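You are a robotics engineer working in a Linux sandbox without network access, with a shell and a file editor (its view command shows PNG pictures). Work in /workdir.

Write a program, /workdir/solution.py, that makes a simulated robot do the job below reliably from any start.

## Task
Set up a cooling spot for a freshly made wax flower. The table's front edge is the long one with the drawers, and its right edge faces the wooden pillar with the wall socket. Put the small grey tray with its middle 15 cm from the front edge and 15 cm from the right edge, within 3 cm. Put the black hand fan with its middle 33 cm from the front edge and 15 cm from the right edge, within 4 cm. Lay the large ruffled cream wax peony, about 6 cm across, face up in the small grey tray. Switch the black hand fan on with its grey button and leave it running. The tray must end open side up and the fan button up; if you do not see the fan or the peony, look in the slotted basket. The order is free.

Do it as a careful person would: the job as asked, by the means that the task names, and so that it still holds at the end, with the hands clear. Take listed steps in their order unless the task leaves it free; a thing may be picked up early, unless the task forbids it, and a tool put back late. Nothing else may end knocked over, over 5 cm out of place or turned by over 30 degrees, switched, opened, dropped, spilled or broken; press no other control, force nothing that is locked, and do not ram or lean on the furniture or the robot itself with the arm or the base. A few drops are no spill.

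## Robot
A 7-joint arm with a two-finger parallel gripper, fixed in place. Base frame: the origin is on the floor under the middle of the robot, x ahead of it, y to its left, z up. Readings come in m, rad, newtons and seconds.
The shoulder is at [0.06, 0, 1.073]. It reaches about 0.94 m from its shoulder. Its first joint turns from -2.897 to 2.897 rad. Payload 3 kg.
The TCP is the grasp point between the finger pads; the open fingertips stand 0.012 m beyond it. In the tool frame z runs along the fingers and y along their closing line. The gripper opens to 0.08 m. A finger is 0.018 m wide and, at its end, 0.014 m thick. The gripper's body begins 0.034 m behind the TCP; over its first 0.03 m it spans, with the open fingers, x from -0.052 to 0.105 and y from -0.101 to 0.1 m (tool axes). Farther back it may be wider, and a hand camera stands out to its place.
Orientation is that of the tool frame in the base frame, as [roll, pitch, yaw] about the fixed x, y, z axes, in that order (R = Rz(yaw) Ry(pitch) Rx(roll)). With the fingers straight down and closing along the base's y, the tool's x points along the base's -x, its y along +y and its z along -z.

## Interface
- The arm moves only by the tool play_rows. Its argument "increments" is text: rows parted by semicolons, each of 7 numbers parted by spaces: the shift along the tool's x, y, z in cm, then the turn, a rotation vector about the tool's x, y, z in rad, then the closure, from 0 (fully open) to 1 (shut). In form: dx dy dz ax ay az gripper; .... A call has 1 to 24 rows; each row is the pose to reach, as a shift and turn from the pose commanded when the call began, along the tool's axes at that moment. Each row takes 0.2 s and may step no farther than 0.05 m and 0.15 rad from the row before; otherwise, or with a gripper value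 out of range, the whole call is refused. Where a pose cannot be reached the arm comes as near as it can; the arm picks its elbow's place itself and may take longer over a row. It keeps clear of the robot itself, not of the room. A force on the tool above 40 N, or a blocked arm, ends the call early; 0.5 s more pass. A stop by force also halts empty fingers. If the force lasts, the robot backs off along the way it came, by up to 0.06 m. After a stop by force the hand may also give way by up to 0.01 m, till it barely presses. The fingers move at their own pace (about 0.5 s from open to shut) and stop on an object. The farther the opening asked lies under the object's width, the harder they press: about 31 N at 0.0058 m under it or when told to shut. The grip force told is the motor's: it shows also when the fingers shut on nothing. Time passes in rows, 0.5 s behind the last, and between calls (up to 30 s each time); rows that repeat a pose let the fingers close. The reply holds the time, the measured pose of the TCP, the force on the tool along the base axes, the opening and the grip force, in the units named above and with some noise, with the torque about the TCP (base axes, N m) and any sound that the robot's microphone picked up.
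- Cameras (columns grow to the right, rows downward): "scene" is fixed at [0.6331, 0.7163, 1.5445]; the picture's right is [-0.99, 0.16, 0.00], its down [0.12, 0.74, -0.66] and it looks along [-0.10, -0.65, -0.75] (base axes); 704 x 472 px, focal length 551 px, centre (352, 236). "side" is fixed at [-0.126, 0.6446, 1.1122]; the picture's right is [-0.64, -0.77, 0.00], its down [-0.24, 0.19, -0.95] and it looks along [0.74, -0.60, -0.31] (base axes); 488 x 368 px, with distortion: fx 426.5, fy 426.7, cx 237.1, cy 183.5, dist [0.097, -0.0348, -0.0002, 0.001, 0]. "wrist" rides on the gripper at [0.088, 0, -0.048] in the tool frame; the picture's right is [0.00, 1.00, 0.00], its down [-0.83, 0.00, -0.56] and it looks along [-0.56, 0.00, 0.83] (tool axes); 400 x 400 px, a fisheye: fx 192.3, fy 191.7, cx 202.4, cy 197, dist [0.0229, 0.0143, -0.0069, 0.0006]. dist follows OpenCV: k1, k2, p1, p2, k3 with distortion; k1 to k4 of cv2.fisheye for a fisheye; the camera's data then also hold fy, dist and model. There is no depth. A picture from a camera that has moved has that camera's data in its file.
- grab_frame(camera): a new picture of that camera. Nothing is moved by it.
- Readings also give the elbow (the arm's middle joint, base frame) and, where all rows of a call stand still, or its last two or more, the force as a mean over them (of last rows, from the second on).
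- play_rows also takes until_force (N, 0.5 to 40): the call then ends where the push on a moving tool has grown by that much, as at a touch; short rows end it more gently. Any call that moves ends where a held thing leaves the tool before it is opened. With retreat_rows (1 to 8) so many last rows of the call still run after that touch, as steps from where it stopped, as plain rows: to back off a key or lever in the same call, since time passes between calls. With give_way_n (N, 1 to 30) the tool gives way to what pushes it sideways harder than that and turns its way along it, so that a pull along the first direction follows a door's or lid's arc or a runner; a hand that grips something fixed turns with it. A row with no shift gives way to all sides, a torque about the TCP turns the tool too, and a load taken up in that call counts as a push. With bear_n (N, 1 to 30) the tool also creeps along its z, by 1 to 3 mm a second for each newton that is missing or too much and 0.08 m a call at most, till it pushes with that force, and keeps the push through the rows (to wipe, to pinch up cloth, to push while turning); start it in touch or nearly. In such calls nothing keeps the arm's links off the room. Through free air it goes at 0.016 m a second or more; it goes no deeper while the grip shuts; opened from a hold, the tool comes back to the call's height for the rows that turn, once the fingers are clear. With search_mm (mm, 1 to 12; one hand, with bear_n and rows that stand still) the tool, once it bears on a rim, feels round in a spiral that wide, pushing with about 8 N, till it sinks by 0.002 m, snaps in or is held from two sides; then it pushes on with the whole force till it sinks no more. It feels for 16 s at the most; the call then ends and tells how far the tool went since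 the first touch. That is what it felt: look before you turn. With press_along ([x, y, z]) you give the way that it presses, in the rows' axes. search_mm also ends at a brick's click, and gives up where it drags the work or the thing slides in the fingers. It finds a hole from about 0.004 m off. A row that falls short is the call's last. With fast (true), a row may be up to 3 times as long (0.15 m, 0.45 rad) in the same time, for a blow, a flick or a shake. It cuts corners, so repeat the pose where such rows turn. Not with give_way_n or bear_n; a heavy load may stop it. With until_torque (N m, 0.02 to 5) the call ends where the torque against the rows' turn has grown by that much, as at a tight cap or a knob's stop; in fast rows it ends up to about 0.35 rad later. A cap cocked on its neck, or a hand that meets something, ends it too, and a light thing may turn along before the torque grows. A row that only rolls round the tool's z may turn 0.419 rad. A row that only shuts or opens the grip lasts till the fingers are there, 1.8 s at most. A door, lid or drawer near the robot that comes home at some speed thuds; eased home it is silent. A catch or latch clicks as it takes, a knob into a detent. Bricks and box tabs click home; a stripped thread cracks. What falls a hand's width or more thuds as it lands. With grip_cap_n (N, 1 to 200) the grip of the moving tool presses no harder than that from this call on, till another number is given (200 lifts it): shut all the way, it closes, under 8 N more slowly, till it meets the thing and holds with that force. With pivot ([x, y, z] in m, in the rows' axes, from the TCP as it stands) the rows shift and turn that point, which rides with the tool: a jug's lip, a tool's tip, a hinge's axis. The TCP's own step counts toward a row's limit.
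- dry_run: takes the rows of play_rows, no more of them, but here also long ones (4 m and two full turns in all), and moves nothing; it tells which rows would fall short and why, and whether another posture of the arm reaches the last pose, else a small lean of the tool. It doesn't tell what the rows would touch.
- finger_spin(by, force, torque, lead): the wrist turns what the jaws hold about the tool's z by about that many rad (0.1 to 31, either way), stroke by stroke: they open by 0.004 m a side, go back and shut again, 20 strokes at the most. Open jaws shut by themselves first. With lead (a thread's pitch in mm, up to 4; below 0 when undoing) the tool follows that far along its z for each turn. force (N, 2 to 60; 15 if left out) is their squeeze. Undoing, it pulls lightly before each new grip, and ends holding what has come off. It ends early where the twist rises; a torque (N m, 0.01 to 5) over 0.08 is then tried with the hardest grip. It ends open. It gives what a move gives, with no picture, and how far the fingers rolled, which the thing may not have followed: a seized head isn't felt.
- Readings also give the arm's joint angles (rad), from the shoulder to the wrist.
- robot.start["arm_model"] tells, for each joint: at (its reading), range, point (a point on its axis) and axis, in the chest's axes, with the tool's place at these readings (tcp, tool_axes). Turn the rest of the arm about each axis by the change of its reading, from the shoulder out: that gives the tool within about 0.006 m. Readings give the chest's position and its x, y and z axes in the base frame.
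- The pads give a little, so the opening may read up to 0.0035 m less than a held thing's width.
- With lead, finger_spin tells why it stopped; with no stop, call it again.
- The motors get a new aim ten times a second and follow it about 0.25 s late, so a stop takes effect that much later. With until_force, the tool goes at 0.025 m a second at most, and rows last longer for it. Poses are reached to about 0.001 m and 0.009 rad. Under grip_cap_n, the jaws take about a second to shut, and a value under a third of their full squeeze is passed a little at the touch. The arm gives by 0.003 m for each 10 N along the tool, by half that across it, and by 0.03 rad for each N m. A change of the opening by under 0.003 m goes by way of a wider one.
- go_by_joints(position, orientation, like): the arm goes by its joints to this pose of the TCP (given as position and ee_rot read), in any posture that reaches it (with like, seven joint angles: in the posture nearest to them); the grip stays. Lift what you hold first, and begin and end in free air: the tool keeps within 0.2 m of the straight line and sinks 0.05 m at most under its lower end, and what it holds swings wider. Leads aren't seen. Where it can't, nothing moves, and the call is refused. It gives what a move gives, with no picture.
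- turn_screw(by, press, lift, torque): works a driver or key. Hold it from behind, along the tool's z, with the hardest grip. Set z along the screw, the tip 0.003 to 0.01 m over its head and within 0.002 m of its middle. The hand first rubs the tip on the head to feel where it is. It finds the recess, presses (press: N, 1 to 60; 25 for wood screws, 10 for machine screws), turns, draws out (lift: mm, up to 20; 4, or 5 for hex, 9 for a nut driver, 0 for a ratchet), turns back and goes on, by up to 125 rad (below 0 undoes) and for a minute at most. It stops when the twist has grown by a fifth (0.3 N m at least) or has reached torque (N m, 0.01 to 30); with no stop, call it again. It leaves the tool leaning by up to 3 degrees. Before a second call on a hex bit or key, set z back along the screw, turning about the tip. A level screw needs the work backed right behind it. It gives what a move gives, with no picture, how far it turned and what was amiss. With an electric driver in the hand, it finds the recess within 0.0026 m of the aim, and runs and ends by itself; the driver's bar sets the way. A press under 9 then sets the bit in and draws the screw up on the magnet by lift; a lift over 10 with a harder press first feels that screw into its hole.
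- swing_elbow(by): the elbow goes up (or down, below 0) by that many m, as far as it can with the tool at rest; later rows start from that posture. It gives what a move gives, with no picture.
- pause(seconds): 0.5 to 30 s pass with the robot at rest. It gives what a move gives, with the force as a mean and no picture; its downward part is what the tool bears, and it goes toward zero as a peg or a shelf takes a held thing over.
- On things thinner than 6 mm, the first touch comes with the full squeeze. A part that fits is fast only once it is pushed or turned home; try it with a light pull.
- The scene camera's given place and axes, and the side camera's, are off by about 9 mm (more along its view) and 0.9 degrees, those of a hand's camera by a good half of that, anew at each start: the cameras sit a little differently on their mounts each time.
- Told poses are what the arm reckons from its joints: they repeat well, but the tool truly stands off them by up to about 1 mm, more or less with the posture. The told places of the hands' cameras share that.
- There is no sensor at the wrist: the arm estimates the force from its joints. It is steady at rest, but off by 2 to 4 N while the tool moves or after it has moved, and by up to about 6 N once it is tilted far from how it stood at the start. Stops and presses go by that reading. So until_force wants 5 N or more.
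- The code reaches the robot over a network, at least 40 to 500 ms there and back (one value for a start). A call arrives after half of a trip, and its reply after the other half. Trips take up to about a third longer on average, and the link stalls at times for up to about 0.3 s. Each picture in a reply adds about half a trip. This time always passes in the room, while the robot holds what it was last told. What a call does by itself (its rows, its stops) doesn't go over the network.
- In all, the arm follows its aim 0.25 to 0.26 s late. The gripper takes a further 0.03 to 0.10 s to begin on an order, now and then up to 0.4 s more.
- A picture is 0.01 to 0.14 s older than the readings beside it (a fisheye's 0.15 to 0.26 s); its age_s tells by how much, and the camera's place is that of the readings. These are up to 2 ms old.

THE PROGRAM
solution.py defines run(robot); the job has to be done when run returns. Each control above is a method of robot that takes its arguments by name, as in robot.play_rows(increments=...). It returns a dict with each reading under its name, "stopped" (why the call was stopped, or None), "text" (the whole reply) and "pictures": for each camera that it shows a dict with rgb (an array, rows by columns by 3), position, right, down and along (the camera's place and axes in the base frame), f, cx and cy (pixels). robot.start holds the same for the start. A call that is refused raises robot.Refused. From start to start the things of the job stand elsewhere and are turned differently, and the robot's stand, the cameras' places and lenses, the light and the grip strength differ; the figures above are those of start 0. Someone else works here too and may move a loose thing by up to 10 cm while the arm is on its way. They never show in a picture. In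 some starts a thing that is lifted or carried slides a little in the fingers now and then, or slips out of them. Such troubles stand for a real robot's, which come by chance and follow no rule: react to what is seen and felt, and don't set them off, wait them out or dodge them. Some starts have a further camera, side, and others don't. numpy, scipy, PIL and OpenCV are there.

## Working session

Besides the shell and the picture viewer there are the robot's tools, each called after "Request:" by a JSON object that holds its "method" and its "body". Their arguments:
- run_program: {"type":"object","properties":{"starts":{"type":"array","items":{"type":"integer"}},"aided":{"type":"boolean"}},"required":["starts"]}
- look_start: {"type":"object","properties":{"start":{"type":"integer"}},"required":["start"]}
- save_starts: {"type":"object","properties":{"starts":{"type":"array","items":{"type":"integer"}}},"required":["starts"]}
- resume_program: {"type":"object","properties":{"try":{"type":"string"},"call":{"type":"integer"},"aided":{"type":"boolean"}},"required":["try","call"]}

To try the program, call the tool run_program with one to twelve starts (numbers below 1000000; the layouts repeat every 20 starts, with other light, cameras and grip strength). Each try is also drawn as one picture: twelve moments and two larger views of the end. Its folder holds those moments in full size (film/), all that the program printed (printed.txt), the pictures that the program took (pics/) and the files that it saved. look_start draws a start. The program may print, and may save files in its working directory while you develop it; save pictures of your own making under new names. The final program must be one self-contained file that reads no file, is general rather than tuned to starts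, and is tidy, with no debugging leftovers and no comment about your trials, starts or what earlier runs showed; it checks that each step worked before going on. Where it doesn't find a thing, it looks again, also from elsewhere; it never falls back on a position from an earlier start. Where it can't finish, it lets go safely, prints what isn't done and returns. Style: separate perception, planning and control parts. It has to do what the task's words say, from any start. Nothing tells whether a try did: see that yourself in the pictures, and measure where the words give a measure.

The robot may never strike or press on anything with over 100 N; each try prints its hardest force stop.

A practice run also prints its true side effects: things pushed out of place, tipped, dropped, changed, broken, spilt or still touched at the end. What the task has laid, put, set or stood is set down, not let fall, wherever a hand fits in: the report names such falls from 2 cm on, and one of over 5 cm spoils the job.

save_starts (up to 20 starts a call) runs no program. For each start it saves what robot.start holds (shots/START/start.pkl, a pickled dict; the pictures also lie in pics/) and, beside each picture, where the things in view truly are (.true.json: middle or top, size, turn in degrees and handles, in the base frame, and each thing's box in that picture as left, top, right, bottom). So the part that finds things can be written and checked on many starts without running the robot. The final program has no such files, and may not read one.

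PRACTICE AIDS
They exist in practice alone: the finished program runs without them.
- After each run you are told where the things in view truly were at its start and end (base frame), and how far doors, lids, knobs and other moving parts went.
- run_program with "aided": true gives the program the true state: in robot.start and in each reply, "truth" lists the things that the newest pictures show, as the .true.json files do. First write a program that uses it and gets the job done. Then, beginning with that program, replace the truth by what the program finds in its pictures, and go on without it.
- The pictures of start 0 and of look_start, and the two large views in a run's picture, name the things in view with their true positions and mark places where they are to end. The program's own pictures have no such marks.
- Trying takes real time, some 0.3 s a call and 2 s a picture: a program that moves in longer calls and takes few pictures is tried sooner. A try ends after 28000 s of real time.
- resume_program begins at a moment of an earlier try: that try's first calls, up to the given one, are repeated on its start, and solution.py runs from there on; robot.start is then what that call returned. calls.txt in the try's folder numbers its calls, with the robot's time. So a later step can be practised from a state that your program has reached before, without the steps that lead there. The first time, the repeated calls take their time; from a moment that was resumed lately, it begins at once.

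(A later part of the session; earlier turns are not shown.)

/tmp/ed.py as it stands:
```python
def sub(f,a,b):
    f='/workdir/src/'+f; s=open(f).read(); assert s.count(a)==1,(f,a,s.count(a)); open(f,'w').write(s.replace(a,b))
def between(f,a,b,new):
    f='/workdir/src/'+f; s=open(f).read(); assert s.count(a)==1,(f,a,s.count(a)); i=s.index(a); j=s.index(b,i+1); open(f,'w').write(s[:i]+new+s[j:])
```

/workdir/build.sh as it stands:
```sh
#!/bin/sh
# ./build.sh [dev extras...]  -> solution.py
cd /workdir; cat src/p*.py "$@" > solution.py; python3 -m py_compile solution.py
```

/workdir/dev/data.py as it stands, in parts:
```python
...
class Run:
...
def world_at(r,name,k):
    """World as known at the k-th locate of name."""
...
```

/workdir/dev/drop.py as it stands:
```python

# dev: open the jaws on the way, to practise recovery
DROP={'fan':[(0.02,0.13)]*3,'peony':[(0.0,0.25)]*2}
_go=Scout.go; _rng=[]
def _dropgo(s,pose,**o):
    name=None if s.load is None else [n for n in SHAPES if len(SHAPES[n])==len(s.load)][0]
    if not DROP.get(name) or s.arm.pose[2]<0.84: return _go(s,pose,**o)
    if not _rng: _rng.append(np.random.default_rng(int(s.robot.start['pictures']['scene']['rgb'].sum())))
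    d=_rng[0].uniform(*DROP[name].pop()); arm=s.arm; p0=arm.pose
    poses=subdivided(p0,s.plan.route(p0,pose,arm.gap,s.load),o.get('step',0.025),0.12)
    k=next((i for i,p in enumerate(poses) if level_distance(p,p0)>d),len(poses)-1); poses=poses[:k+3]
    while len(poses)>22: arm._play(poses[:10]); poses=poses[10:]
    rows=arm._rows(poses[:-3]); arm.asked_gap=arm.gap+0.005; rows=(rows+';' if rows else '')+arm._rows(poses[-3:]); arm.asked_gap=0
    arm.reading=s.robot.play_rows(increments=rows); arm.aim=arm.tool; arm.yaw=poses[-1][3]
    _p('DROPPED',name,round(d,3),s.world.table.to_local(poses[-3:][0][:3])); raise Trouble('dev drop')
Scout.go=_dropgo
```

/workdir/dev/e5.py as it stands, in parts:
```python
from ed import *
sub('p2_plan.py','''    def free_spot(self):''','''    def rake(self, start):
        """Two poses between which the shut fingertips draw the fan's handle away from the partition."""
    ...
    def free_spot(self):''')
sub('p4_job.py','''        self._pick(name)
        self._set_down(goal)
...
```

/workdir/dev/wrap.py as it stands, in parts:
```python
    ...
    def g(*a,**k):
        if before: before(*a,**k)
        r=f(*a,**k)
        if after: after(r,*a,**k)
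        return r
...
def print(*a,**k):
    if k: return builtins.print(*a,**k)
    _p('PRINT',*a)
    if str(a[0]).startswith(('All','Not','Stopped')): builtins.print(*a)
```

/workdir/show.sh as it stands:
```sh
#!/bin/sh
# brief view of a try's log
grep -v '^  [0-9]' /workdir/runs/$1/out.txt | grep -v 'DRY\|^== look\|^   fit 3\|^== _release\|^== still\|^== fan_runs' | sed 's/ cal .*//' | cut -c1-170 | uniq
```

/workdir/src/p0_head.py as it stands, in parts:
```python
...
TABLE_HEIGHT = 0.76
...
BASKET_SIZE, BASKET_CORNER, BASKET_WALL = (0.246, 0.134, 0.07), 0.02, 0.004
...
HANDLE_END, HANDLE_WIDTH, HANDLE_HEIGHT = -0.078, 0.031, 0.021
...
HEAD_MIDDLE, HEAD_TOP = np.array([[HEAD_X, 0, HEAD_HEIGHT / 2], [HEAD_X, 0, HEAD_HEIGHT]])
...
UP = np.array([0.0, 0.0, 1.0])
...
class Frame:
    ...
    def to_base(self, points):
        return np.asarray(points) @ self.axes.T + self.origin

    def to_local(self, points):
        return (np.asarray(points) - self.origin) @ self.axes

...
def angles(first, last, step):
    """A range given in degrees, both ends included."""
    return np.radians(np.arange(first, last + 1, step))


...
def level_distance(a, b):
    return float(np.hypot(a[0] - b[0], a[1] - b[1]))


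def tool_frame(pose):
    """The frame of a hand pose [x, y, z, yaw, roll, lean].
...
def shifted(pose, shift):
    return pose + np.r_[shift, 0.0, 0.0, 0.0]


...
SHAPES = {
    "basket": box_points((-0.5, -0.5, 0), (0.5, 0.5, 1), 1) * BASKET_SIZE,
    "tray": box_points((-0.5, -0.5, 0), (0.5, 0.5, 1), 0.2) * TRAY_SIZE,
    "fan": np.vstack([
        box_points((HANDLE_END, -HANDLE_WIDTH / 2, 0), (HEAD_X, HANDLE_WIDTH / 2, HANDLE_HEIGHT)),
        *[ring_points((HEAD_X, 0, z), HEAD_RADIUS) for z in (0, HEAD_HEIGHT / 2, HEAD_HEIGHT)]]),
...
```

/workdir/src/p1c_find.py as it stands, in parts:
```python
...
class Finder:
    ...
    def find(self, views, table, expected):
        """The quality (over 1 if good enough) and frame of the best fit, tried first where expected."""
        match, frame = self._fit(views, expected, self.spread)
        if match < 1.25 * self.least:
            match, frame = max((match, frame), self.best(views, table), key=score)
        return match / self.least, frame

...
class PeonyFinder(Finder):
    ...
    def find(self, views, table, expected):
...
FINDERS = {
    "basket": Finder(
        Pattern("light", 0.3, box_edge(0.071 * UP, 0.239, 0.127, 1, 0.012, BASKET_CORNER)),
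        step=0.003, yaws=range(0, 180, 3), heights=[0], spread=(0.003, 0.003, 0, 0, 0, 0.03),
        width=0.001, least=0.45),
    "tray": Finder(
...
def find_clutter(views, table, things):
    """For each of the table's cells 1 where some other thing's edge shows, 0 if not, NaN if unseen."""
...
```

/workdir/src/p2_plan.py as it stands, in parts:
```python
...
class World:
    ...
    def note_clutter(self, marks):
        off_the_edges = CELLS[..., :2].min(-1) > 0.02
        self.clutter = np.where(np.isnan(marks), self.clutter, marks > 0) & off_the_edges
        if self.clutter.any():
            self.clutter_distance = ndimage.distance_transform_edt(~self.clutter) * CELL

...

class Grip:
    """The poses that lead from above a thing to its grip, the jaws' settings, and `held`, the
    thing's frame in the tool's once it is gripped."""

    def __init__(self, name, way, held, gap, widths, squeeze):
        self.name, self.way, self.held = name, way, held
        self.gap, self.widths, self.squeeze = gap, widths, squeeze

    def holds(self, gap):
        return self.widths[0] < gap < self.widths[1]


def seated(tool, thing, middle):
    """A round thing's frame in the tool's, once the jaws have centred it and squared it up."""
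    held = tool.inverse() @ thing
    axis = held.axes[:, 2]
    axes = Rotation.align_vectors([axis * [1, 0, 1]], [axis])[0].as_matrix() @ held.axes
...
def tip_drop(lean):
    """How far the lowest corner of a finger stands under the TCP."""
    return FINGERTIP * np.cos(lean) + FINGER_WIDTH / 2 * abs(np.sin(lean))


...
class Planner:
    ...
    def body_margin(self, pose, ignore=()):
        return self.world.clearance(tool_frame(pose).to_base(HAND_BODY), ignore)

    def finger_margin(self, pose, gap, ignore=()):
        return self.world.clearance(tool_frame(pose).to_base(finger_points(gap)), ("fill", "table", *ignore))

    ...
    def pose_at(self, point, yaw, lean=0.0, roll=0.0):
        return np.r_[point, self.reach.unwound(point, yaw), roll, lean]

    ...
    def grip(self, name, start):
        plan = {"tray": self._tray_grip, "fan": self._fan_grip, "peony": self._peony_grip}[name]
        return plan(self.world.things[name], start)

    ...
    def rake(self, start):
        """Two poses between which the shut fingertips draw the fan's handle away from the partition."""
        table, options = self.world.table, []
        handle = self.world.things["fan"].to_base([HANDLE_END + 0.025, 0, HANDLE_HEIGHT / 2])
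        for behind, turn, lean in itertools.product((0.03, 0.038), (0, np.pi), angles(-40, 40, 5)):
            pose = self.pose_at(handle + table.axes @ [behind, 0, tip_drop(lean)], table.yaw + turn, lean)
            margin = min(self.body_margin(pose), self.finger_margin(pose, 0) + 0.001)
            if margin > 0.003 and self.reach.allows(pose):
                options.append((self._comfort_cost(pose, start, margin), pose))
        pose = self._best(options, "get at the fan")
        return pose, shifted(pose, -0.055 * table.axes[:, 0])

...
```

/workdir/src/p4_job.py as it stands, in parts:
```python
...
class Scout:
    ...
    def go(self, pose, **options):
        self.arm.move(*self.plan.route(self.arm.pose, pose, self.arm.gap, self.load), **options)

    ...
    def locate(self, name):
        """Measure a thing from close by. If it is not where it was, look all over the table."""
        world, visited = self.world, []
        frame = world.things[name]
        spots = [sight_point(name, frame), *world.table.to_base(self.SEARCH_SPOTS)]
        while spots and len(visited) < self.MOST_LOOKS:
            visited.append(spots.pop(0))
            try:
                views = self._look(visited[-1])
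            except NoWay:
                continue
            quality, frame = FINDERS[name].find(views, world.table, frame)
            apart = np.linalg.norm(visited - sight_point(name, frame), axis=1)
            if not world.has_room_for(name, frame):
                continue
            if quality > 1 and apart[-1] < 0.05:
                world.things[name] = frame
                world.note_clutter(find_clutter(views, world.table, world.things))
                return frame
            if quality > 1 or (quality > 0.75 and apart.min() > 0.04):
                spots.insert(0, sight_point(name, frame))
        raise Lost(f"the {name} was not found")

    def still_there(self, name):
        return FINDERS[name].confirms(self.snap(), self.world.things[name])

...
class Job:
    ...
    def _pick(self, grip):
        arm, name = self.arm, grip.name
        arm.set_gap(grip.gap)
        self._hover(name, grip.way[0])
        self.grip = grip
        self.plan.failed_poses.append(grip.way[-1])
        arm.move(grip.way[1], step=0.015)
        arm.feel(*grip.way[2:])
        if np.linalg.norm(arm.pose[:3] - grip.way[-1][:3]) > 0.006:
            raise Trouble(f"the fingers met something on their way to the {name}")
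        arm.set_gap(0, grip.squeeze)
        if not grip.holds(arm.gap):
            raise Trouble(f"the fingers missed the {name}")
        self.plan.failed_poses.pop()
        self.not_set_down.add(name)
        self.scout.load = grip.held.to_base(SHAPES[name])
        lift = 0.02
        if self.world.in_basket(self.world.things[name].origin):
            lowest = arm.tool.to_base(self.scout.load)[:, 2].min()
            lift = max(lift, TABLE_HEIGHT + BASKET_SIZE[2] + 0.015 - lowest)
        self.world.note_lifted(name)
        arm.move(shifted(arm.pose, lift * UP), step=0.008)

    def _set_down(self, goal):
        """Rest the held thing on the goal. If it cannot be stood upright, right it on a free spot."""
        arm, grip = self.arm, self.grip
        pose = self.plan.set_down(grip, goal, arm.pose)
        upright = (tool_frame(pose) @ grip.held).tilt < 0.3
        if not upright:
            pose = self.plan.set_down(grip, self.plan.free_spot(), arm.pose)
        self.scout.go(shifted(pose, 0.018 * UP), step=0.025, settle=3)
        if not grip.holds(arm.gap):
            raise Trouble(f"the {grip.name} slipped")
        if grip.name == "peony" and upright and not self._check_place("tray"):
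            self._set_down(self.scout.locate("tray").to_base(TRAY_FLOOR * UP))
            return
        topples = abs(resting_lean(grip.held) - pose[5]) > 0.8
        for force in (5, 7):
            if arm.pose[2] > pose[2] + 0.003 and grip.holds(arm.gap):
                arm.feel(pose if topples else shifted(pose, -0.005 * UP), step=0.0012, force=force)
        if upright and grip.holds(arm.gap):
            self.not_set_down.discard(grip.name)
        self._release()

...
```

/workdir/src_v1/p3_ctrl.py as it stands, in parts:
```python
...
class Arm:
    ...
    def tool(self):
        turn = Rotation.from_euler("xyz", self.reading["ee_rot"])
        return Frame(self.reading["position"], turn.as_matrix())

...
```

Request:
{"method": "resume_program", "body": {"try": "018_start1002", "call": 117, "aided": true}}

```text
start 1002: the program ran to its end; ended at 500 s after 203 calls; force stops 0; side effects: none; picture: runs/019_start1002/film.png
truly, at the start (base frame, m): small weighing tray middle [0.491, 0.48, 0.766], turned -109.0 degrees; white desk top top [0.49, 0.35, 0.76], turned -90.0 degrees; black hand fan middle [0.801, 0.342, 0.831], turned -103.0 degrees; large wax peony middle [0.799, 0.229, 0.826], turned -70.0 degrees; small weighing tray top [0.491, 0.48, 0.763], turned -109.0 degrees; black hand fan button middle [0.802, 0.347, 0.829], slid to -0.0 (shut 0.0, open 0.002); tare button middle [0.45, 0.554, 0.783], slid to -0.0 (shut 0.0, open 0.002)
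truly, at the end (base frame, m): small weighing tray middle [0.432, 0.309, 0.766], turned -110.0 degrees; white desk top top [0.49, 0.35, 0.76], turned -90.0 degrees; black hand fan middle [0.612, 0.306, 0.783], turned -110.0 degrees; large wax peony middle [0.435, 0.303, 0.778], turned -68.0 degrees; small weighing tray top [0.432, 0.309, 0.763], turned -110.0 degrees; black hand fan button middle [0.614, 0.311, 0.781], slid to -0.0 (shut 0.0, open 0.002); black hand fan rotor middle [0.629, 0.353, 0.796], turned to 1911364.3 degrees (shut 0.0, open 360.0); small five-petal silicone mould middle [0.76, 0.246, 0.798], turned -90.0 degrees; blue hand fan button middle [0.762, 0.337, 0.808], slid to -0.0 (shut 0.0, open 0.002); stick box middle [0.76, 0.274, 0.775], turned -90.0 degrees; blue hand fan middle [0.761, 0.346, 0.792], turned -87.0 degrees; blue hand fan rotor middle [0.759, 0.385, 0.803], turned to 0.0 degrees (shut 0.0, open 360.0); slotted basket middle [0.781, 0.312, 0.795], turned -90.0 degrees; wick tab box middle [0.813, 0.234, 0.788], turned -91.0 degrees; seven-petal silicone mould middle [0.634, 0.498, 0.771], turned -75.0 degrees; wick box middle [0.812, 0.342, 0.786], turned -90.0 degrees
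truly, parts that move: black hand fan button slides from 0 (shut) to 2 (open) mm: -0 at the start, -0 to 1.1 on the way, -0 at the end; tare button slides from 0 (shut) to 2 (open) mm: -0 at the start, -0 to -0 on the way, -0 at the end; scale power button slides from 0 (shut) to 2 (open) mm: -0 at the start, -0 to -0 on the way, -0 at the end; blue hand fan button slides from 0 (shut) to 2 (open) mm: -0 at the start, -0 to -0 on the way, -0 at the end; lockable drawer slides from 0 (shut) to 330 (open) mm: 0 at the start, 0 to 0 on the way, 0 at the end; blue hand fan rotor turns from 0 (shut) to 360 (open) degrees: -0 at the start, -0 to -0 on the way, 0 at the end; black hand fan rotor turns from 0 (shut) to 360 (open) degrees: 0 at the start, 0 to 1.91136e+06 on the way, 1.91136e+06 at the end
All done.
```

```bash
cd /workdir; ./show.sh 019_start1002 | sed -n 6,22p
```

```text
LOC tray [0.15 0.15 0.  ] yaw 160 tilt 0 err [-1.4 -0.8  0. ] 0
LOC fan [ 0.33   0.149 -0.   ] yaw 70 tilt 0 err [-1.2 -1.7 -0.1] 0
LOC peony [0.487 0.084 0.06 ] yaw -90 tilt 88 err [14.5 -2.  28.5] 86
== _pick
   fit 1 0.30 moved 4.0
== _set_down
   SETDOWN [ 0.436  0.305  0.772  0.     0.    -0.832] tilt 5
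TRUTH peony [0.753, 0.242, 0.825] -> [0.434, 0.304, 0.798] -68.0 6
   fit 1 0.55 moved 2.9
TRUTH tray [0.432, 0.306, 0.766] -> [0.432, 0.309, 0.766] -110.0 0
TRUTH peony [0.434, 0.304, 0.798] -> [0.435, 0.303, 0.778] -68.0 0
LOC peony [0.154 0.147 0.003] yaw -0 tilt 0 err [-0.9 -0.4 -0.6] 0
LOC fan [ 0.33   0.149 -0.   ] yaw 70 tilt 1 err [-0.8 -1.3 -0.5] 0
FLICKER 0.0012408900255633651
== _press_button
   fit 1 0.54 moved 0.2
LOC fan [ 0.33   0.149 -0.   ] yaw 70 tilt 1 err [-1.9 -1.1 -0.1] 0
```

Request:
{"method": "resume_program", "body": {"try": "012_start46", "call": 82, "aided": true}}

```text
start 46: the program ran to its end; ended at 2236 s after 735 calls; force stops 1, the hardest at 46 N; side effects: basket was pushed out of place; picture: runs/020_start46/film.png
truly, at the start (base frame, m): small weighing tray middle [0.517, 0.41, 0.766], turned -109.0 degrees; white desk top top [0.49, 0.3, 0.76], turned -90.0 degrees; black hand fan middle [0.801, 0.292, 0.831], turned -103.0 degrees; large wax peony middle [0.799, 0.179, 0.826], turned -70.0 degrees; small weighing tray top [0.517, 0.41, 0.763], turned -109.0 degrees
truly, at the end (base frame, m): small weighing tray middle [0.431, 0.258, 0.766], turned -110.0 degrees; white desk top top [0.49, 0.3, 0.76], turned -90.0 degrees; black hand fan middle [0.632, 0.238, 0.821], turned -107.0 degrees; large wax peony middle [0.432, 0.26, 0.778], turned 18.0 degrees; small weighing tray top [0.431, 0.258, 0.763], turned -110.0 degrees; small five-petal silicone mould middle [0.614, 0.184, 0.798], turned -97.0 degrees; blue hand fan button middle [0.611, 0.29, 0.808], slid to -0.0 (shut 0.0, open 0.002); stick box middle [0.618, 0.214, 0.775], turned -98.0 degrees; slotted basket middle [0.644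, 0.25, 0.795], turned -98.0 degrees; wick tab box middle [0.665, 0.163, 0.788], turned -98.0 degrees; blue hand fan middle [0.613, 0.298, 0.792], turned -106.0 degrees; blue hand fan rotor middle [0.624, 0.335, 0.804], turned to 1388761.5 degrees (shut 0.0, open 360.0); wick box middle [0.683, 0.271, 0.786], turned -99.0 degrees; seven-petal silicone mould middle [0.634, 0.448, 0.771], turned -75.0 degrees; scale power button middle [0.556, 0.505, 0.784], slid to -0.0 (shut 0.0, open 0.002); tare button middle [0.45, 0.504, 0.783], slid to -0.0 (shut 0.0, open 0.002)
truly, parts that move: scale power button slides from 0 (shut) to 2 (open) mm: -0 at the start, -0 to -0 on the way, -0 at the end; tare button slides from 0 (shut) to 2 (open) mm: -0 at the start, -0 to -0 on the way, -0 at the end; drawer lock turns from 0 (shut) to 90 (open) degrees: -0 at the start, -0 to -0 on the way, -0 at the end; lockable drawer slides from 0 (shut) to 330 (open) mm: 0 at the start, 0 to 0 on the way, 0 at the end; blue hand fan rotor turns from 0 (shut) to 360 (open) degrees: -0 at the start, -0 to 1.38876e+06 on the way, 1.38876e+06 at the end; blue hand fan button slides from 0 (shut) to 2 (open) mm: -0 at the start, -0 to -0 on the way, -0 at the end; black hand fan button slides from 0 (shut) to 2 (open) mm: -0 at the start, -0 to -0 on the way, -0 at the end; black hand fan rotor turns from 0 (shut) to 360 (open) degrees: -0 at the start, -0 to 0.1 on the way, 0.1 at the end
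Not done: the fan in its place; the fan running
```

Request:
{"method": "resume_program", "body": {"try": "016_start53", "call": 128, "aided": true}}

```text
start 53: the program ran to its end; ended at 719 s after 259 calls; force stops 0; side effects: none; picture: runs/021_start53/film.png
truly, at the start (base frame, m): small weighing tray middle [0.561, 0.425, 0.766], turned -109.0 degrees; white desk top top [0.54, 0.3, 0.76], turned -90.0 degrees; black hand fan middle [0.851, 0.292, 0.831], turned -103.0 degrees; large wax peony middle [0.849, 0.179, 0.826], turned -70.0 degrees; small weighing tray top [0.561, 0.425, 0.763], turned -109.0 degrees; black hand fan button middle [0.852, 0.298, 0.829], slid to -0.0 (shut 0.0, open 0.002); tare button middle [0.5, 0.504, 0.783], slid to -0.0 (shut 0.0, open 0.002); scale power button middle [0.606, 0.505, 0.784], slid to -0.0 (shut 0.0, open 0.002); drawer lock middle [0.346, 0.48, 0.712], turned to -0.0 degrees (shut 0.0, open 90.0); seven-petal silicone mould middle [0.684, 0.448, 0.771], turned -75.0 degrees; blue hand fan button middle [0.812, 0.287, 0.808], slid to -0.0 (shut 0.0, open 0.002); small five-petal silicone mould middle [0.81, 0.192, 0.798], turned -90.0 degrees
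truly, at the end (base frame, m): small weighing tray middle [0.484, 0.257, 0.766], turned -110.0 degrees; white desk top top [0.54, 0.3, 0.76], turned -90.0 degrees; black hand fan middle [0.659, 0.258, 0.783], turned -105.0 degrees; large wax peony middle [0.484, 0.256, 0.778], turned 0.0 degrees; small weighing tray top [0.484, 0.257, 0.763], turned -110.0 degrees; black hand fan button middle [0.661, 0.264, 0.781], slid to -0.0 (shut 0.0, open 0.002); black hand fan rotor middle [0.672, 0.307, 0.796], turned to 2069446.1 degrees (shut 0.0, open 360.0); small five-petal silicone mould middle [0.809, 0.192, 0.798], turned -90.0 degrees; blue hand fan button middle [0.809, 0.292, 0.808], slid to -0.0 (shut 0.0, open 0.002); stick box middle [0.809, 0.223, 0.775], turned -90.0 degrees; blue hand fan middle [0.807, 0.3, 0.792], turned -81.0 degrees; blue hand fan rotor middle [0.801, 0.339, 0.803], turned to -0.1 degrees (shut 0.0, open 360.0); slotted basket middle [0.831, 0.262, 0.795], turned -90.0 degrees; wick tab box middle [0.862, 0.183, 0.788], turned -90.0 degrees; seven-petal silicone mould middle [0.684, 0.448, 0.771], turned -75.0 degrees; wick box middle [0.862, 0.291, 0.786], turned -90.0 degrees
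truly, parts that move: black hand fan button slides from 0 (shut) to 2 (open) mm: -0 at the start, -0 to 1 on the way, -0 at the end; tare button slides from 0 (shut) to 2 (open) mm: -0 at the start, -0 to -0 on the way, -0 at the end; scale power button slides from 0 (shut) to 2 (open) mm: -0 at the start, -0 to -0 on the way, -0 at the end; drawer lock turns from 0 (shut) to 90 (open) degrees: -0 at the start, -0 to -0 on the way, -0 at the end; blue hand fan button slides from 0 (shut) to 2 (open) mm: -0 at the start, -0 to -0 on the way, -0 at the end; blue hand fan rotor turns from 0 (shut) to 360 (open) degrees: 0 at the start, -0.1 to 0 on the way, -0.1 at the end; black hand fan rotor turns from 0 (shut) to 360 (open) degrees: 0 at the start, 0 to 2.06945e+06 on the way, 2.06945e+06 at the end; lockable drawer slides from 0 (shut) to 330 (open) mm: 0 at the start, 0 to 0 on the way, 0 at the end
All done.
```

```bash
cd /workdir; ./show.sh 020_start46 | head -60; grep -A9 "== _rake" runs/020_start46/out.txt | head -32 | cut -c1-215 | sed 's/\[[-0-9., ]*, [-0-9.]*, [-0-9.]*, [-0-9.]*, [-0-9.]*\]//'; ./show.sh 021_start53 | sed -n 7,22p
```

```text
PRINT 'NOKEY' True
== _find_table
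== survey
LOC basket [0.5   0.154 0.   ] yaw 90 tilt 0 err  
TABLE [0.28  0.109 0.76 ] 0.004372744665022448
LOC tray [0.15  0.149 0.   ] yaw 160 tilt 0 err [-0.6  0.9  0. ] 0
LOC fan [0.502 0.186 0.069] yaw 78 tilt 89 err [-24.2   5.9  36.2] 90
== _rake_fan
PRINT place_fan: no clear way to get at the fan
== let_go
LOC fan [0.501 0.186 0.068] yaw 78 tilt 90 err [-24.3   5.6  35.3] 90
== _rake_fan
PRINT place_fan: no clear way to get at the fan
== let_go
LOC fan [0.501 0.185 0.069] yaw 79 tilt 90 err [-25.    4.8  36. ] 90
== _rake_fan
PRINT place_fan: no clear way to get at the fan
== let_go
LOC fan [0.502 0.187 0.069] yaw 78 tilt 89 err [-24.    6.1  35.5] 90
== _rake_fan
PRINT place_fan: no clear way to get at the fan
== let_go
LOC fan [0.502 0.186 0.068] yaw 78 tilt 90 err [-23.9   6.   35.3] 90
== _rake_fan
PRINT place_fan: no clear way to get at the fan
== let_go
LOC fan [0.501 0.186 0.069] yaw 78 tilt 89 err [-24.4   5.6  35.9] 90
== _rake_fan
PRINT place_fan: no clear way to get at the fan
== let_go
LOC peony [0.518 0.072 0.051] yaw -0 tilt 0 err [-1.3  1.5  0.4] 0
== _pick
   fit 1 0.34 moved 0.9
== _set_down
   SETDOWN [0.43  0.258 0.778 1.222 0.    0.314] tilt 0
TRUTH peony [0.8, 0.179, 0.826] -> [0.433, 0.26, 0.796] 19.0 1
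   fit 1 0.54 moved 1.9
TRUTH peony [0.433, 0.26, 0.796] -> [0.432, 0.26, 0.778] 18.0 0
LOC peony [0.151 0.153 0.004] yaw -0 tilt 0 err [-1.2  1.3 -0.2] 0
LOC fan [0.502 0.187 0.069] yaw 78 tilt 89 err [-23.7   6.6  35.8] 90
== _rake_fan
PRINT start_fan: no clear way to get at the fan
== let_go
LOC fan [0.502 0.186 0.069] yaw 78 tilt 90 err [-24.1   6.   36.1] 90
== _rake_fan
PRINT start_fan: no clear way to get at the fan
== let_go
LOC fan [0.501 0.186 0.069] yaw 78 tilt 90 err [-24.2   5.6  36. ] 90
== _rake_fan
PRINT start_fan: no clear way to get at the fan
== let_go
LOC fan [0.502 0.187 0.069] yaw 78 tilt 90 err [-23.9   6.1  35.6] 90
== _rake_fan
PRINT start_fan: no clear way to get at the fan
== let_go
LOC fan [0.502 0.186 0.069] yaw 78 tilt 90 err [-24.2   5.5  35.8] 90
== _rake_fan
PRINT start_fan: no clear way to get at the fan
== let_go
LOC fan [0.501 0.186 0.069] yaw 79 tilt 90 err [-24.3   5.7  36.1] 90
== _rake_fan
PRINT place_fan: no clear way to get at the fan
== let_go
  258.3 [ 0.52   0.189  0.96   1.571  0.    -0.25 ] err [-0.1  0.6  1. ] [0.0, -3.0, -2.5] 0.08 0.1   
== look fan
  262.9 [ 0.736  0.385  0.916  2.094  0.    -0.5  ] err [0.  0.7 0.5] [-0.9, -1.3, -1.6] 0.08 0.1   
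  265.6 [ 0.706  0.335  0.906  2.094  0.    -0.5  ] err [-0.1 -0.1  0.2] [-1.7, -1.6, 0.2] 0.08 0.1   
  268.8 [ 0.73   0.275  0.932  2.618  0.    -0.25 ] err [ 0.2  0.2 -0.2] [-0.5, -1.1, -1.7] 0.08 0.1   
   fit 3 0.11 moved 2.6
   fit 3 0.25 moved 2.7
--
== _rake_fan
PRINT place_fan: no clear way to get at the fan
== let_go
  288.4 [ 0.52   0.189  0.96   1.571  0.    -0.25 ] err [-0.4 -0.2 -0.3] [-1.2, -1.4, -0.3] 0.08 0.1   
== look fan
  293.0 [ 0.736  0.385  0.916  2.094  0.    -0.5  ] err [ 0.3 -0.6  0.2] [0.2, 0.2, -2.1] 0.08 0.1   
  295.8 [ 0.706  0.335  0.906  2.094  0.    -0.5  ] err [ 0.5 -0.  -0.1] [0.7, -0.6, -1.1] 0.08 0.1   
  298.9 [ 0.73   0.275  0.932  2.618  0.    -0.25 ] err [-0.1 -0.3  0.3] [0.6, 1.0, -1.8] 0.08 0.0   
   fit 3 0.11 moved 2.7
   fit 3 0.25 moved 3.6
--
== _rake_fan
PRINT place_fan: no clear way to get at the fan
== let_go
  323.7 [ 0.52   0.189  0.96   1.571  0.    -0.25 ] err [-0.1  0.3  1. ] [-1.5, 0.7, -2.8] 0.08 0.1   
== look fan
  328.4 [ 0.735  0.385  0.916  2.094  0.    -0.5  ] err [ 0.2  0.1 -0.3] [-2.1, -1.0, -4.5] 0.08 0.0   
  331.1 [ 0.705  0.335  0.906  2.094  0.    -0.5  ] err [ 0.1 -0.4  0. ] [-3.0, -2.1, -2.6] 0.08 0.0   
  334.4 [ 0.729  0.274  0.932  2.618  0.    -0.25 ] err [-0.3  0.1 -0. ] [-0.7, -2.2, -2.2] 0.08 0.0   
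   fit 3 0.10 moved 2.1
   fit 3 0.24 moved 3.8
LOC fan [0.487 0.176 0.072] yaw 74 tilt 93 err [-22.5   6.4  34.7] 90
== _pick
== _set_down
   SETDOWN [ 0.637  0.27   0.792 -0.871  0.     0.   ] tilt 90
   SETDOWN [0.643 0.17  0.792 1.223 0.    0.   ] tilt 90
TRUTH fan [0.841, 0.277, 0.831] -> [0.663, 0.185, 0.783] -111.0 90
LOC fan [0.311 0.087 0.021] yaw 69 tilt 90 err [-20.4   9.3  33.4] 90
== _pick
== _set_down
   SETDOWN [ 0.662  0.309  0.802  2.794  0.    -1.306] tilt 9
TRUTH fan [0.663, 0.185, 0.783] -> [0.659, 0.258, 0.783] -105.0 0
LOC fan [0.328 0.15  0.   ] yaw 75 tilt 0 err [ 0.4 -0.4  0.1] 0
LOC peony [0.519 0.072 0.05 ] yaw 0 tilt 0 err [ 1.6  1.  -0.6] 0
== _pick
   fit 1 0.35 moved 0.7
== _set_down
```

```bash
cd /workdir; ./show.sh 020_start46 | tail -n +60 | grep -v "_rake\|get at\|let_go" | uniq | awk 'NR<3 || !/LOC fan \[0.50/' | head -24; n=$(grep -n "== _pick" runs/020_start46/out.txt | sed -n 2p | cut -d: -f1); sed -n "$n,+22p" runs/020_start46/out.txt | cut -c1-235 | sed 's/\[[-0-9., ]*, [-0-9.]*, [-0-9.]*, [-0-9.]*, [-0-9.]*\]//'
```

```text
LOC fan [0.501 0.186 0.069] yaw 79 tilt 90 err [-24.3   5.7  36.1] 90
LOC tray [0.15 0.15 0.  ] yaw 160 tilt 0 err [-1.1  0.4  0. ] 0
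LOC peony [0.15  0.152 0.004] yaw -0 tilt 0 err [-1.4  1.  -0.1] 0
LOC tray [0.15 0.15 0.  ] yaw 160 tilt 0 err [-0.9  0.4  0. ] 0
LOC peony [0.15  0.153 0.005] yaw -0 tilt 0 err [-1.5  1.2  0.5] 0
LOC tray [0.15 0.15 0.  ] yaw 160 tilt 0 err [-0.9  0.3  0. ] 0
TRUTH fan [0.806, 0.289, 0.829] -> [0.779, 0.292, 0.829] -125.0 90
LOC fan [0.479 0.198 0.068] yaw 55 tilt 88 err [-19.9  14.2  36.9] 90
== _pick
== _set_down
   SETDOWN [ 0.586  0.271  0.794 -0.873  0.     0.175] tilt 90
   SETDOWN [0.592 0.171 0.794 1.222 0.    0.175] tilt 90
PRINT place_fan: stopped in row 12: the force on the tool passed its limit at 46 N (the readings are from after the stop); the commanded pose is now the measured one
TRUTH fan [0.779, 0.292, 0.829] -> [0.633, 0.23, 0.832] -114.0 86
LOC fan [0.333 0.134 0.068] yaw 64 tilt 80 err [-19.   11.8  33.8] 83
== _pick
== _set_down
PRINT place_fan: no clear way to set the fan down
LOC fan [0.33  0.135 0.066] yaw 67 tilt 77 err [-19.7   9.7  31.8] 83
== _pick
== _set_down
PRINT place_fan: no clear way to set the fan down
LOC peony [0.15  0.153 0.004] yaw -0 tilt 0 err [-1.7  1.3  0.4] 0
LOC fan [0.328 0.136 0.069] yaw 68 tilt 86 err [-22.6  10.8  34.1] 84
== _pick
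  1716.1 [ 0.731  0.276  0.932  2.619  0.    -0.248] err [ 0.1  0.2 -0.1] [1.1, -0.2, -1.7] 0.0323 0.0   
  1721.9 [ 0.752  0.28   0.895  0.949 -0.035  0.35 ] err [-0.2 -0.5  0.2] [1.9, -1.0, -0.5] 0.0323 0.1   
== still_there fan
  1723.3 [ 0.752  0.28   0.858  0.949 -0.035  0.35 ] err [ 0.3  1.1 -0.6] [1.7, -1.4, -0.5] 0.0323 0.1   
  1726.7 [ 0.753  0.279  0.83   0.949 -0.035  0.35 ] err [ 0.2 -0.5  0. ] [3.4, 0.5, 0.0] 0.0323 0.1   
  1728.1 [ 0.753  0.279  0.83   0.948 -0.036  0.348] err [-0.  -0.2  0.1] [2.5, -0.5, -0.5] 0.0198 34.8   
  1729.9 [ 0.753  0.279  0.876  0.947 -0.036  0.351] err [ 0.2 -0.  -0. ] [2.0, 0.2, -2.2] 0.0192 35.3   
== _set_down
   SETDOWN [ 0.586  0.271  0.794 -0.873  0.     0.175] tilt 90
   SETDOWN [0.592 0.171 0.794 1.222 0.    0.175] tilt 90
  1733.9 [0.592 0.171 0.812 1.222 0.    0.175] err [19.4 43.4 37.9] [0.9, -1.0, 4.0] 0.0196 34.9  click stopped in row 12: the force on the tool passed its limit at 46 N (the readings
PRINT place_fan: stopped in row 12: the force on the tool passed its limit at 46 N (the readings are from after the stop); the commanded pose is now the measured one
== let_go
  1735.1 [ 0.611  0.215  0.85   1.131 -0.026  0.256] err [-0.1  0.   0.3] [2.1, 0.2, -0.4] 0.0196 34.9   
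  1736.3 [ 0.611  0.215  0.804  1.131 -0.026  0.257] err [-0.1  0.  45.9] [1.8, -0.3, 0.8] 0.0196 35.6   stopped in row 3: the force on the tool changed by as much as was asked; the co
== _release
  1737.7 [ 0.611  0.215  0.85   1.13  -0.027  0.258] err [0.  0.1 0.1] [1.9, -0.4, -1.2] 0.0295 0.1   
  1739.5 [ 0.611  0.215  0.91   1.13  -0.027  0.258] err [ 0.3 -1.  -0.6] [1.7, -2.2, -1.3] 0.0295 0.1   
  1741.0 [ 0.611  0.214  0.91   1.129 -0.027  0.258] err [-0.3  0.  -0.5] [1.9, -1.2, -0.7] 0.08 0.1   
  1744.0 [ 0.52   0.189  0.96   1.571  0.    -0.25 ] err [ 0.3  0.4 -0.2] [1.1, -2.0, -0.5] 0.08 0.0   
== look fan
  1748.0 [ 0.611  0.343  0.878  1.571  0.    -0.5  ] err [ 0.5  0.1 -0.1] [0.6, -1.9, -2.8] 0.08 0.0   
```

```bash
cd /workdir/dev; cat > t12.py <<'E'
from data import *
r=Run('012_start46'); w,P,s=world_at(r,'fan',1); fan=w.things['fan']; table=w.table
for x in (-0.053,-0.03):
  handle=fan.to_base([x,0,HANDLE_HEIGHT/2]); print(table.to_local(handle)*1000)
  for behind in (0.028,0.033):
    for up in (0,0.007):
      print(behind,up,[(l,round(P.body_margin(p)*1000),round(P.finger_margin(p,0)*1000)) for l in range(5,35,5) for p in [P.pose_at(handle+table.axes@[behind,0,tip_drop(np.radians(l))+up],table.yaw,np.radians(l))]])
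E
python3 t12.py
```

```text
[501.  132.6  61.3]
0.028 0 [(5, -4, 4), (10, 1, 3), (15, 2, 3), (20, 1, 3), (25, 2, 3), (30, 1, 3)]
0.028 0.007 [(5, -4, 4), (10, 1, 4), (15, 5, 4), (20, 8, 4), (25, 7, 4), (30, 7, 4)]
0.033 0 [(5, -9, 8), (10, -4, 7), (15, 0, 6), (20, 0, 5), (25, 0, 4), (30, -1, 3)]
0.033 0.007 [(5, -9, 9), (10, -4, 9), (15, 0, 9), (20, 6, 9), (25, 5, 9), (30, 5, 8)]
[505.8 154.8  64.9]
0.028 0 [(5, -9, 4), (10, -4, 3), (15, 1, 3), (20, 2, 3), (25, 3, 3), (30, 1, 3)]
0.028 0.007 [(5, -9, 4), (10, -4, 4), (15, 1, 4), (20, 6, 4), (25, 8, 4), (30, 7, 4)]
0.033 0 [(5, -14, 8), (10, -9, 7), (15, -4, 6), (20, 1, 5), (25, 0, 4), (30, 0, 3)]
0.033 0.007 [(5, -14, 9), (10, -9, 9), (15, -4, 9), (20, 1, 9), (25, 6, 9), (30, 4, 8)]
```

```bash
cd /workdir/dev && cat > e6.py <<'E'
from ed import *
sub('p2_plan.py','HANDLE_HEIGHT / 2])\n        for behind, turn, lean in itertools.product((0.03, 0.038)','HANDLE_HEIGHT / 2]) + 0.007 * UP\n        for behind, turn, lean in itertools.product((0.028, 0.033, 0.04)')
between('p2_plan.py','class Grip:','    def holds','''class Grip:
    """The poses that lead from above a thing to its grip, and the jaws' settings.

    `held` is the gripped thing's frame in the tool's; `load` is the room that it takes, as points.
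    """

    def __init__(self, name, way, held, gap, widths, squeeze):
        self.name, self.way, self.held = name, way, held
        self.gap, self.widths, self.squeeze = gap, widths, squeeze
        self.load = held.to_base(SHAPES[name])
        if name == "fan" and abs(overhang := held.to_base(HEAD_MIDDLE)[0]) > 0.04:
            # Held by its handle, the fan may swing head down between the pads.
            swings = Rotation.from_rotvec(np.outer(angles(0, 90, 15), [0, -np.sign(overhang), 0]))
            self.load = np.vstack([swing.apply(self.load) for swing in swings])

''')
sub('p4_job.py','grip.held.to_base(SHAPES[name])','grip.load')
sub('p4_job.py','''            lowest = arm.tool.to_base(self.scout.load)[:, 2].min()
            lift = max(lift, TABLE_HEIGHT + BASKET_SIZE[2] + 0.015 - lowest)
''','''            lift = max(lift, BASKET_SIZE[2] + 0.015 - grip.load_height(arm.pose))
''')
sub('p2_plan.py','''        return self.widths[0] < gap < self.widths[1]
''','''        return self.widths[0] < gap < self.widths[1]

    def load_height(self, pose):
        """How high over the table the load's lowest point is."""
        return tool_frame(pose).to_base(self.load)[:, 2].min() - TABLE_HEIGHT
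''')
sub('p4_job.py','''        self.scout.go(shifted(pose, 0.018 * UP), step=0.025, settle=3)
''','''        self.scout.go(shifted(pose, (0.018 + max(0.0, -grip.load_height(pose))) * UP), step=0.025, settle=3)
''')
sub('p4_job.py','''                world.things[name] = frame
                world.note_clutter(find_clutter(views, world.table, world.things))
''','''                self._note(name, frame, views)
''')
sub('p4_job.py','''    def still_there(self''','''    def _note(self, name, frame, views):
        """Take down a thing's place and what the same views show round it."""
        world, basket = self.world, self.world.things["basket"]
        if name != "basket" and level_distance(frame.origin, basket.origin) < 0.15:
            quality, now = FINDERS["basket"].find(views, world.table, basket)
            if quality > 1 and level_distance(now.origin, basket.origin) > 0.003:
                world.things["basket"] = now
        world.things[name] = frame
        world.note_clutter(find_clutter(views, world.table, world.things))

    def still_there(self''')
E
python3 e6.py; cd ..; sed -i 's/\[n for n in SHAPES if len(SHAPES\[n\])==len(s.load)\]/[n for n in SHAPES if len(s.load) in (len(SHAPES[n]),7*len(SHAPES[n]))]/' dev/drop.py; ./build.sh dev/wrap.py dev/resume.py; cd dev; cat > t13.py <<'E'
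from data import *
r=Run('016_start54'); w,P,s=world_at(r,'fan',2); g=P.grip('fan',s); print(g.load_height(g.way[-1]),len(g.load))
r=Run('012_start46'); w,P,s=world_at(r,'fan',1); print(np.array(P.rake(s))*100)
E
python3 t13.py
```

```text
-0.034533187845695035 4060
[[81.4 24.2 84.3  0.5  0.  34.9]
 [75.9 24.1 84.3  0.5  0.  34.9]]
```

Request:
{"method": "resume_program", "body": {"try": "012_start46", "call": 82, "aided": true}}

```text
start 46: the program ran to its end; ended at 648 s after 282 calls; force stops 0; side effects: none; picture: runs/022_start46/film.png
truly, at the start (base frame, m): small weighing tray middle [0.517, 0.41, 0.766], turned -109.0 degrees; white desk top top [0.49, 0.3, 0.76], turned -90.0 degrees; black hand fan middle [0.801, 0.292, 0.831], turned -103.0 degrees; large wax peony middle [0.799, 0.179, 0.826], turned -70.0 degrees; small weighing tray top [0.517, 0.41, 0.763], turned -109.0 degrees
truly, at the end (base frame, m): small weighing tray middle [0.431, 0.257, 0.766], turned -110.0 degrees; white desk top top [0.49, 0.3, 0.76], turned -90.0 degrees; black hand fan middle [0.611, 0.259, 0.783], turned -95.0 degrees; large wax peony middle [0.431, 0.259, 0.778], turned -9.0 degrees; small weighing tray top [0.431, 0.257, 0.763], turned -110.0 degrees; black hand fan button middle [0.612, 0.265, 0.781], slid to -0.0 (shut 0.0, open 0.002); black hand fan rotor middle [0.615, 0.309, 0.796], turned to 1756456.1 degrees (shut 0.0, open 360.0); small five-petal silicone mould middle [0.76, 0.192, 0.798], turned -90.0 degrees; blue hand fan button middle [0.76, 0.29, 0.808], slid to -0.0 (shut 0.0, open 0.002); stick box middle [0.76, 0.223, 0.775], turned -90.0 degrees; blue hand fan middle [0.76, 0.298, 0.792], turned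 -87.0 degrees; blue hand fan rotor middle [0.758, 0.337, 0.803], turned to -0.0 degrees (shut 0.0, open 360.0); slotted basket middle [0.781, 0.262, 0.795], turned -90.0 degrees; wick tab box middle [0.81, 0.185, 0.788], turned -91.0 degrees; seven-petal silicone mould middle [0.634, 0.448, 0.771], turned -75.0 degrees; wick box middle [0.813, 0.293, 0.786], turned -91.0 degrees
truly, parts that move: blue hand fan button slides from 0 (shut) to 2 (open) mm: -0 at the start, -0 to -0 on the way, -0 at the end; blue hand fan rotor turns from 0 (shut) to 360 (open) degrees: -0 at the start, -0 to -0 on the way, -0 at the end; scale power button slides from 0 (shut) to 2 (open) mm: -0 at the start, -0 to -0 on the way, -0 at the end; tare button slides from 0 (shut) to 2 (open) mm: -0 at the start, -0 to -0 on the way, -0 at the end; drawer lock turns from 0 (shut) to 90 (open) degrees: -0 at the start, -0 to -0 on the way, -0 at the end; black hand fan button slides from 0 (shut) to 2 (open) mm: -0 at the start, -0 to 1.1 on the way, -0 at the end; lockable drawer slides from 0 (shut) to 330 (open) mm: 0 at the start, 0 to 0 on the way, 0 at the end; black hand fan rotor turns from 0 (shut) to 360 (open) degrees: 0.3 at the start, 0.3 to 1.75646e+06 on the way, 1.75646e+06 at the end
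All done.
```

```bash
cd /workdir; ./show.sh 022_start46 | sed -n 7,30p
./build.sh dev/wrap.py dev/drop.py
```

```text
LOC fan [0.501 0.186 0.068] yaw 78 tilt 88 err [-24.1   6.4  35.1] 90
== _rake_fan
TRUTH fan [0.806, 0.289, 0.829] -> [0.782, 0.292, 0.829] -125.0 90
LOC fan [0.482 0.198 0.067] yaw 55 tilt 86 err [-18.6  14.8  35.8] 90
== _pick
== _set_down
   SETDOWN [ 0.587  0.271  0.794 -0.87   0.     0.175] tilt 90
   SETDOWN [0.593 0.171 0.794 1.225 0.    0.175] tilt 90
TRUTH fan [0.782, 0.292, 0.829] -> [0.613, 0.188, 0.783] -110.0 90
LOC fan [0.31  0.089 0.019] yaw 69 tilt 88 err [-21.5   9.8  31.2] 90
== _pick
== _set_down
   SETDOWN [ 0.606  0.309  0.802  2.97   0.    -1.306] tilt 9
TRUTH fan [0.613, 0.188, 0.783] -> [0.611, 0.259, 0.783] -95.0 0
LOC fan [ 0.328  0.151 -0.001] yaw 85 tilt 1 err [-1.6  0.2 -0.8] 0
LOC peony [0.518 0.071 0.05 ] yaw -0 tilt 0 err [-0.1  1.6 -1.5] 0
== _pick
   fit 1 0.35 moved 1.7
== _set_down
   SETDOWN [0.43  0.258 0.777 1.225 0.    0.209] tilt 0
TRUTH peony [0.799, 0.179, 0.826] -> [0.431, 0.258, 0.794] -9.0 1
   fit 1 0.56 moved 1.9
TRUTH peony [0.431, 0.258, 0.794] -> [0.431, 0.259, 0.778] -9.0 0
LOC peony [0.148 0.152 0.003] yaw -0 tilt 0 err [-2.1  1.4 -0.8] 0
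```

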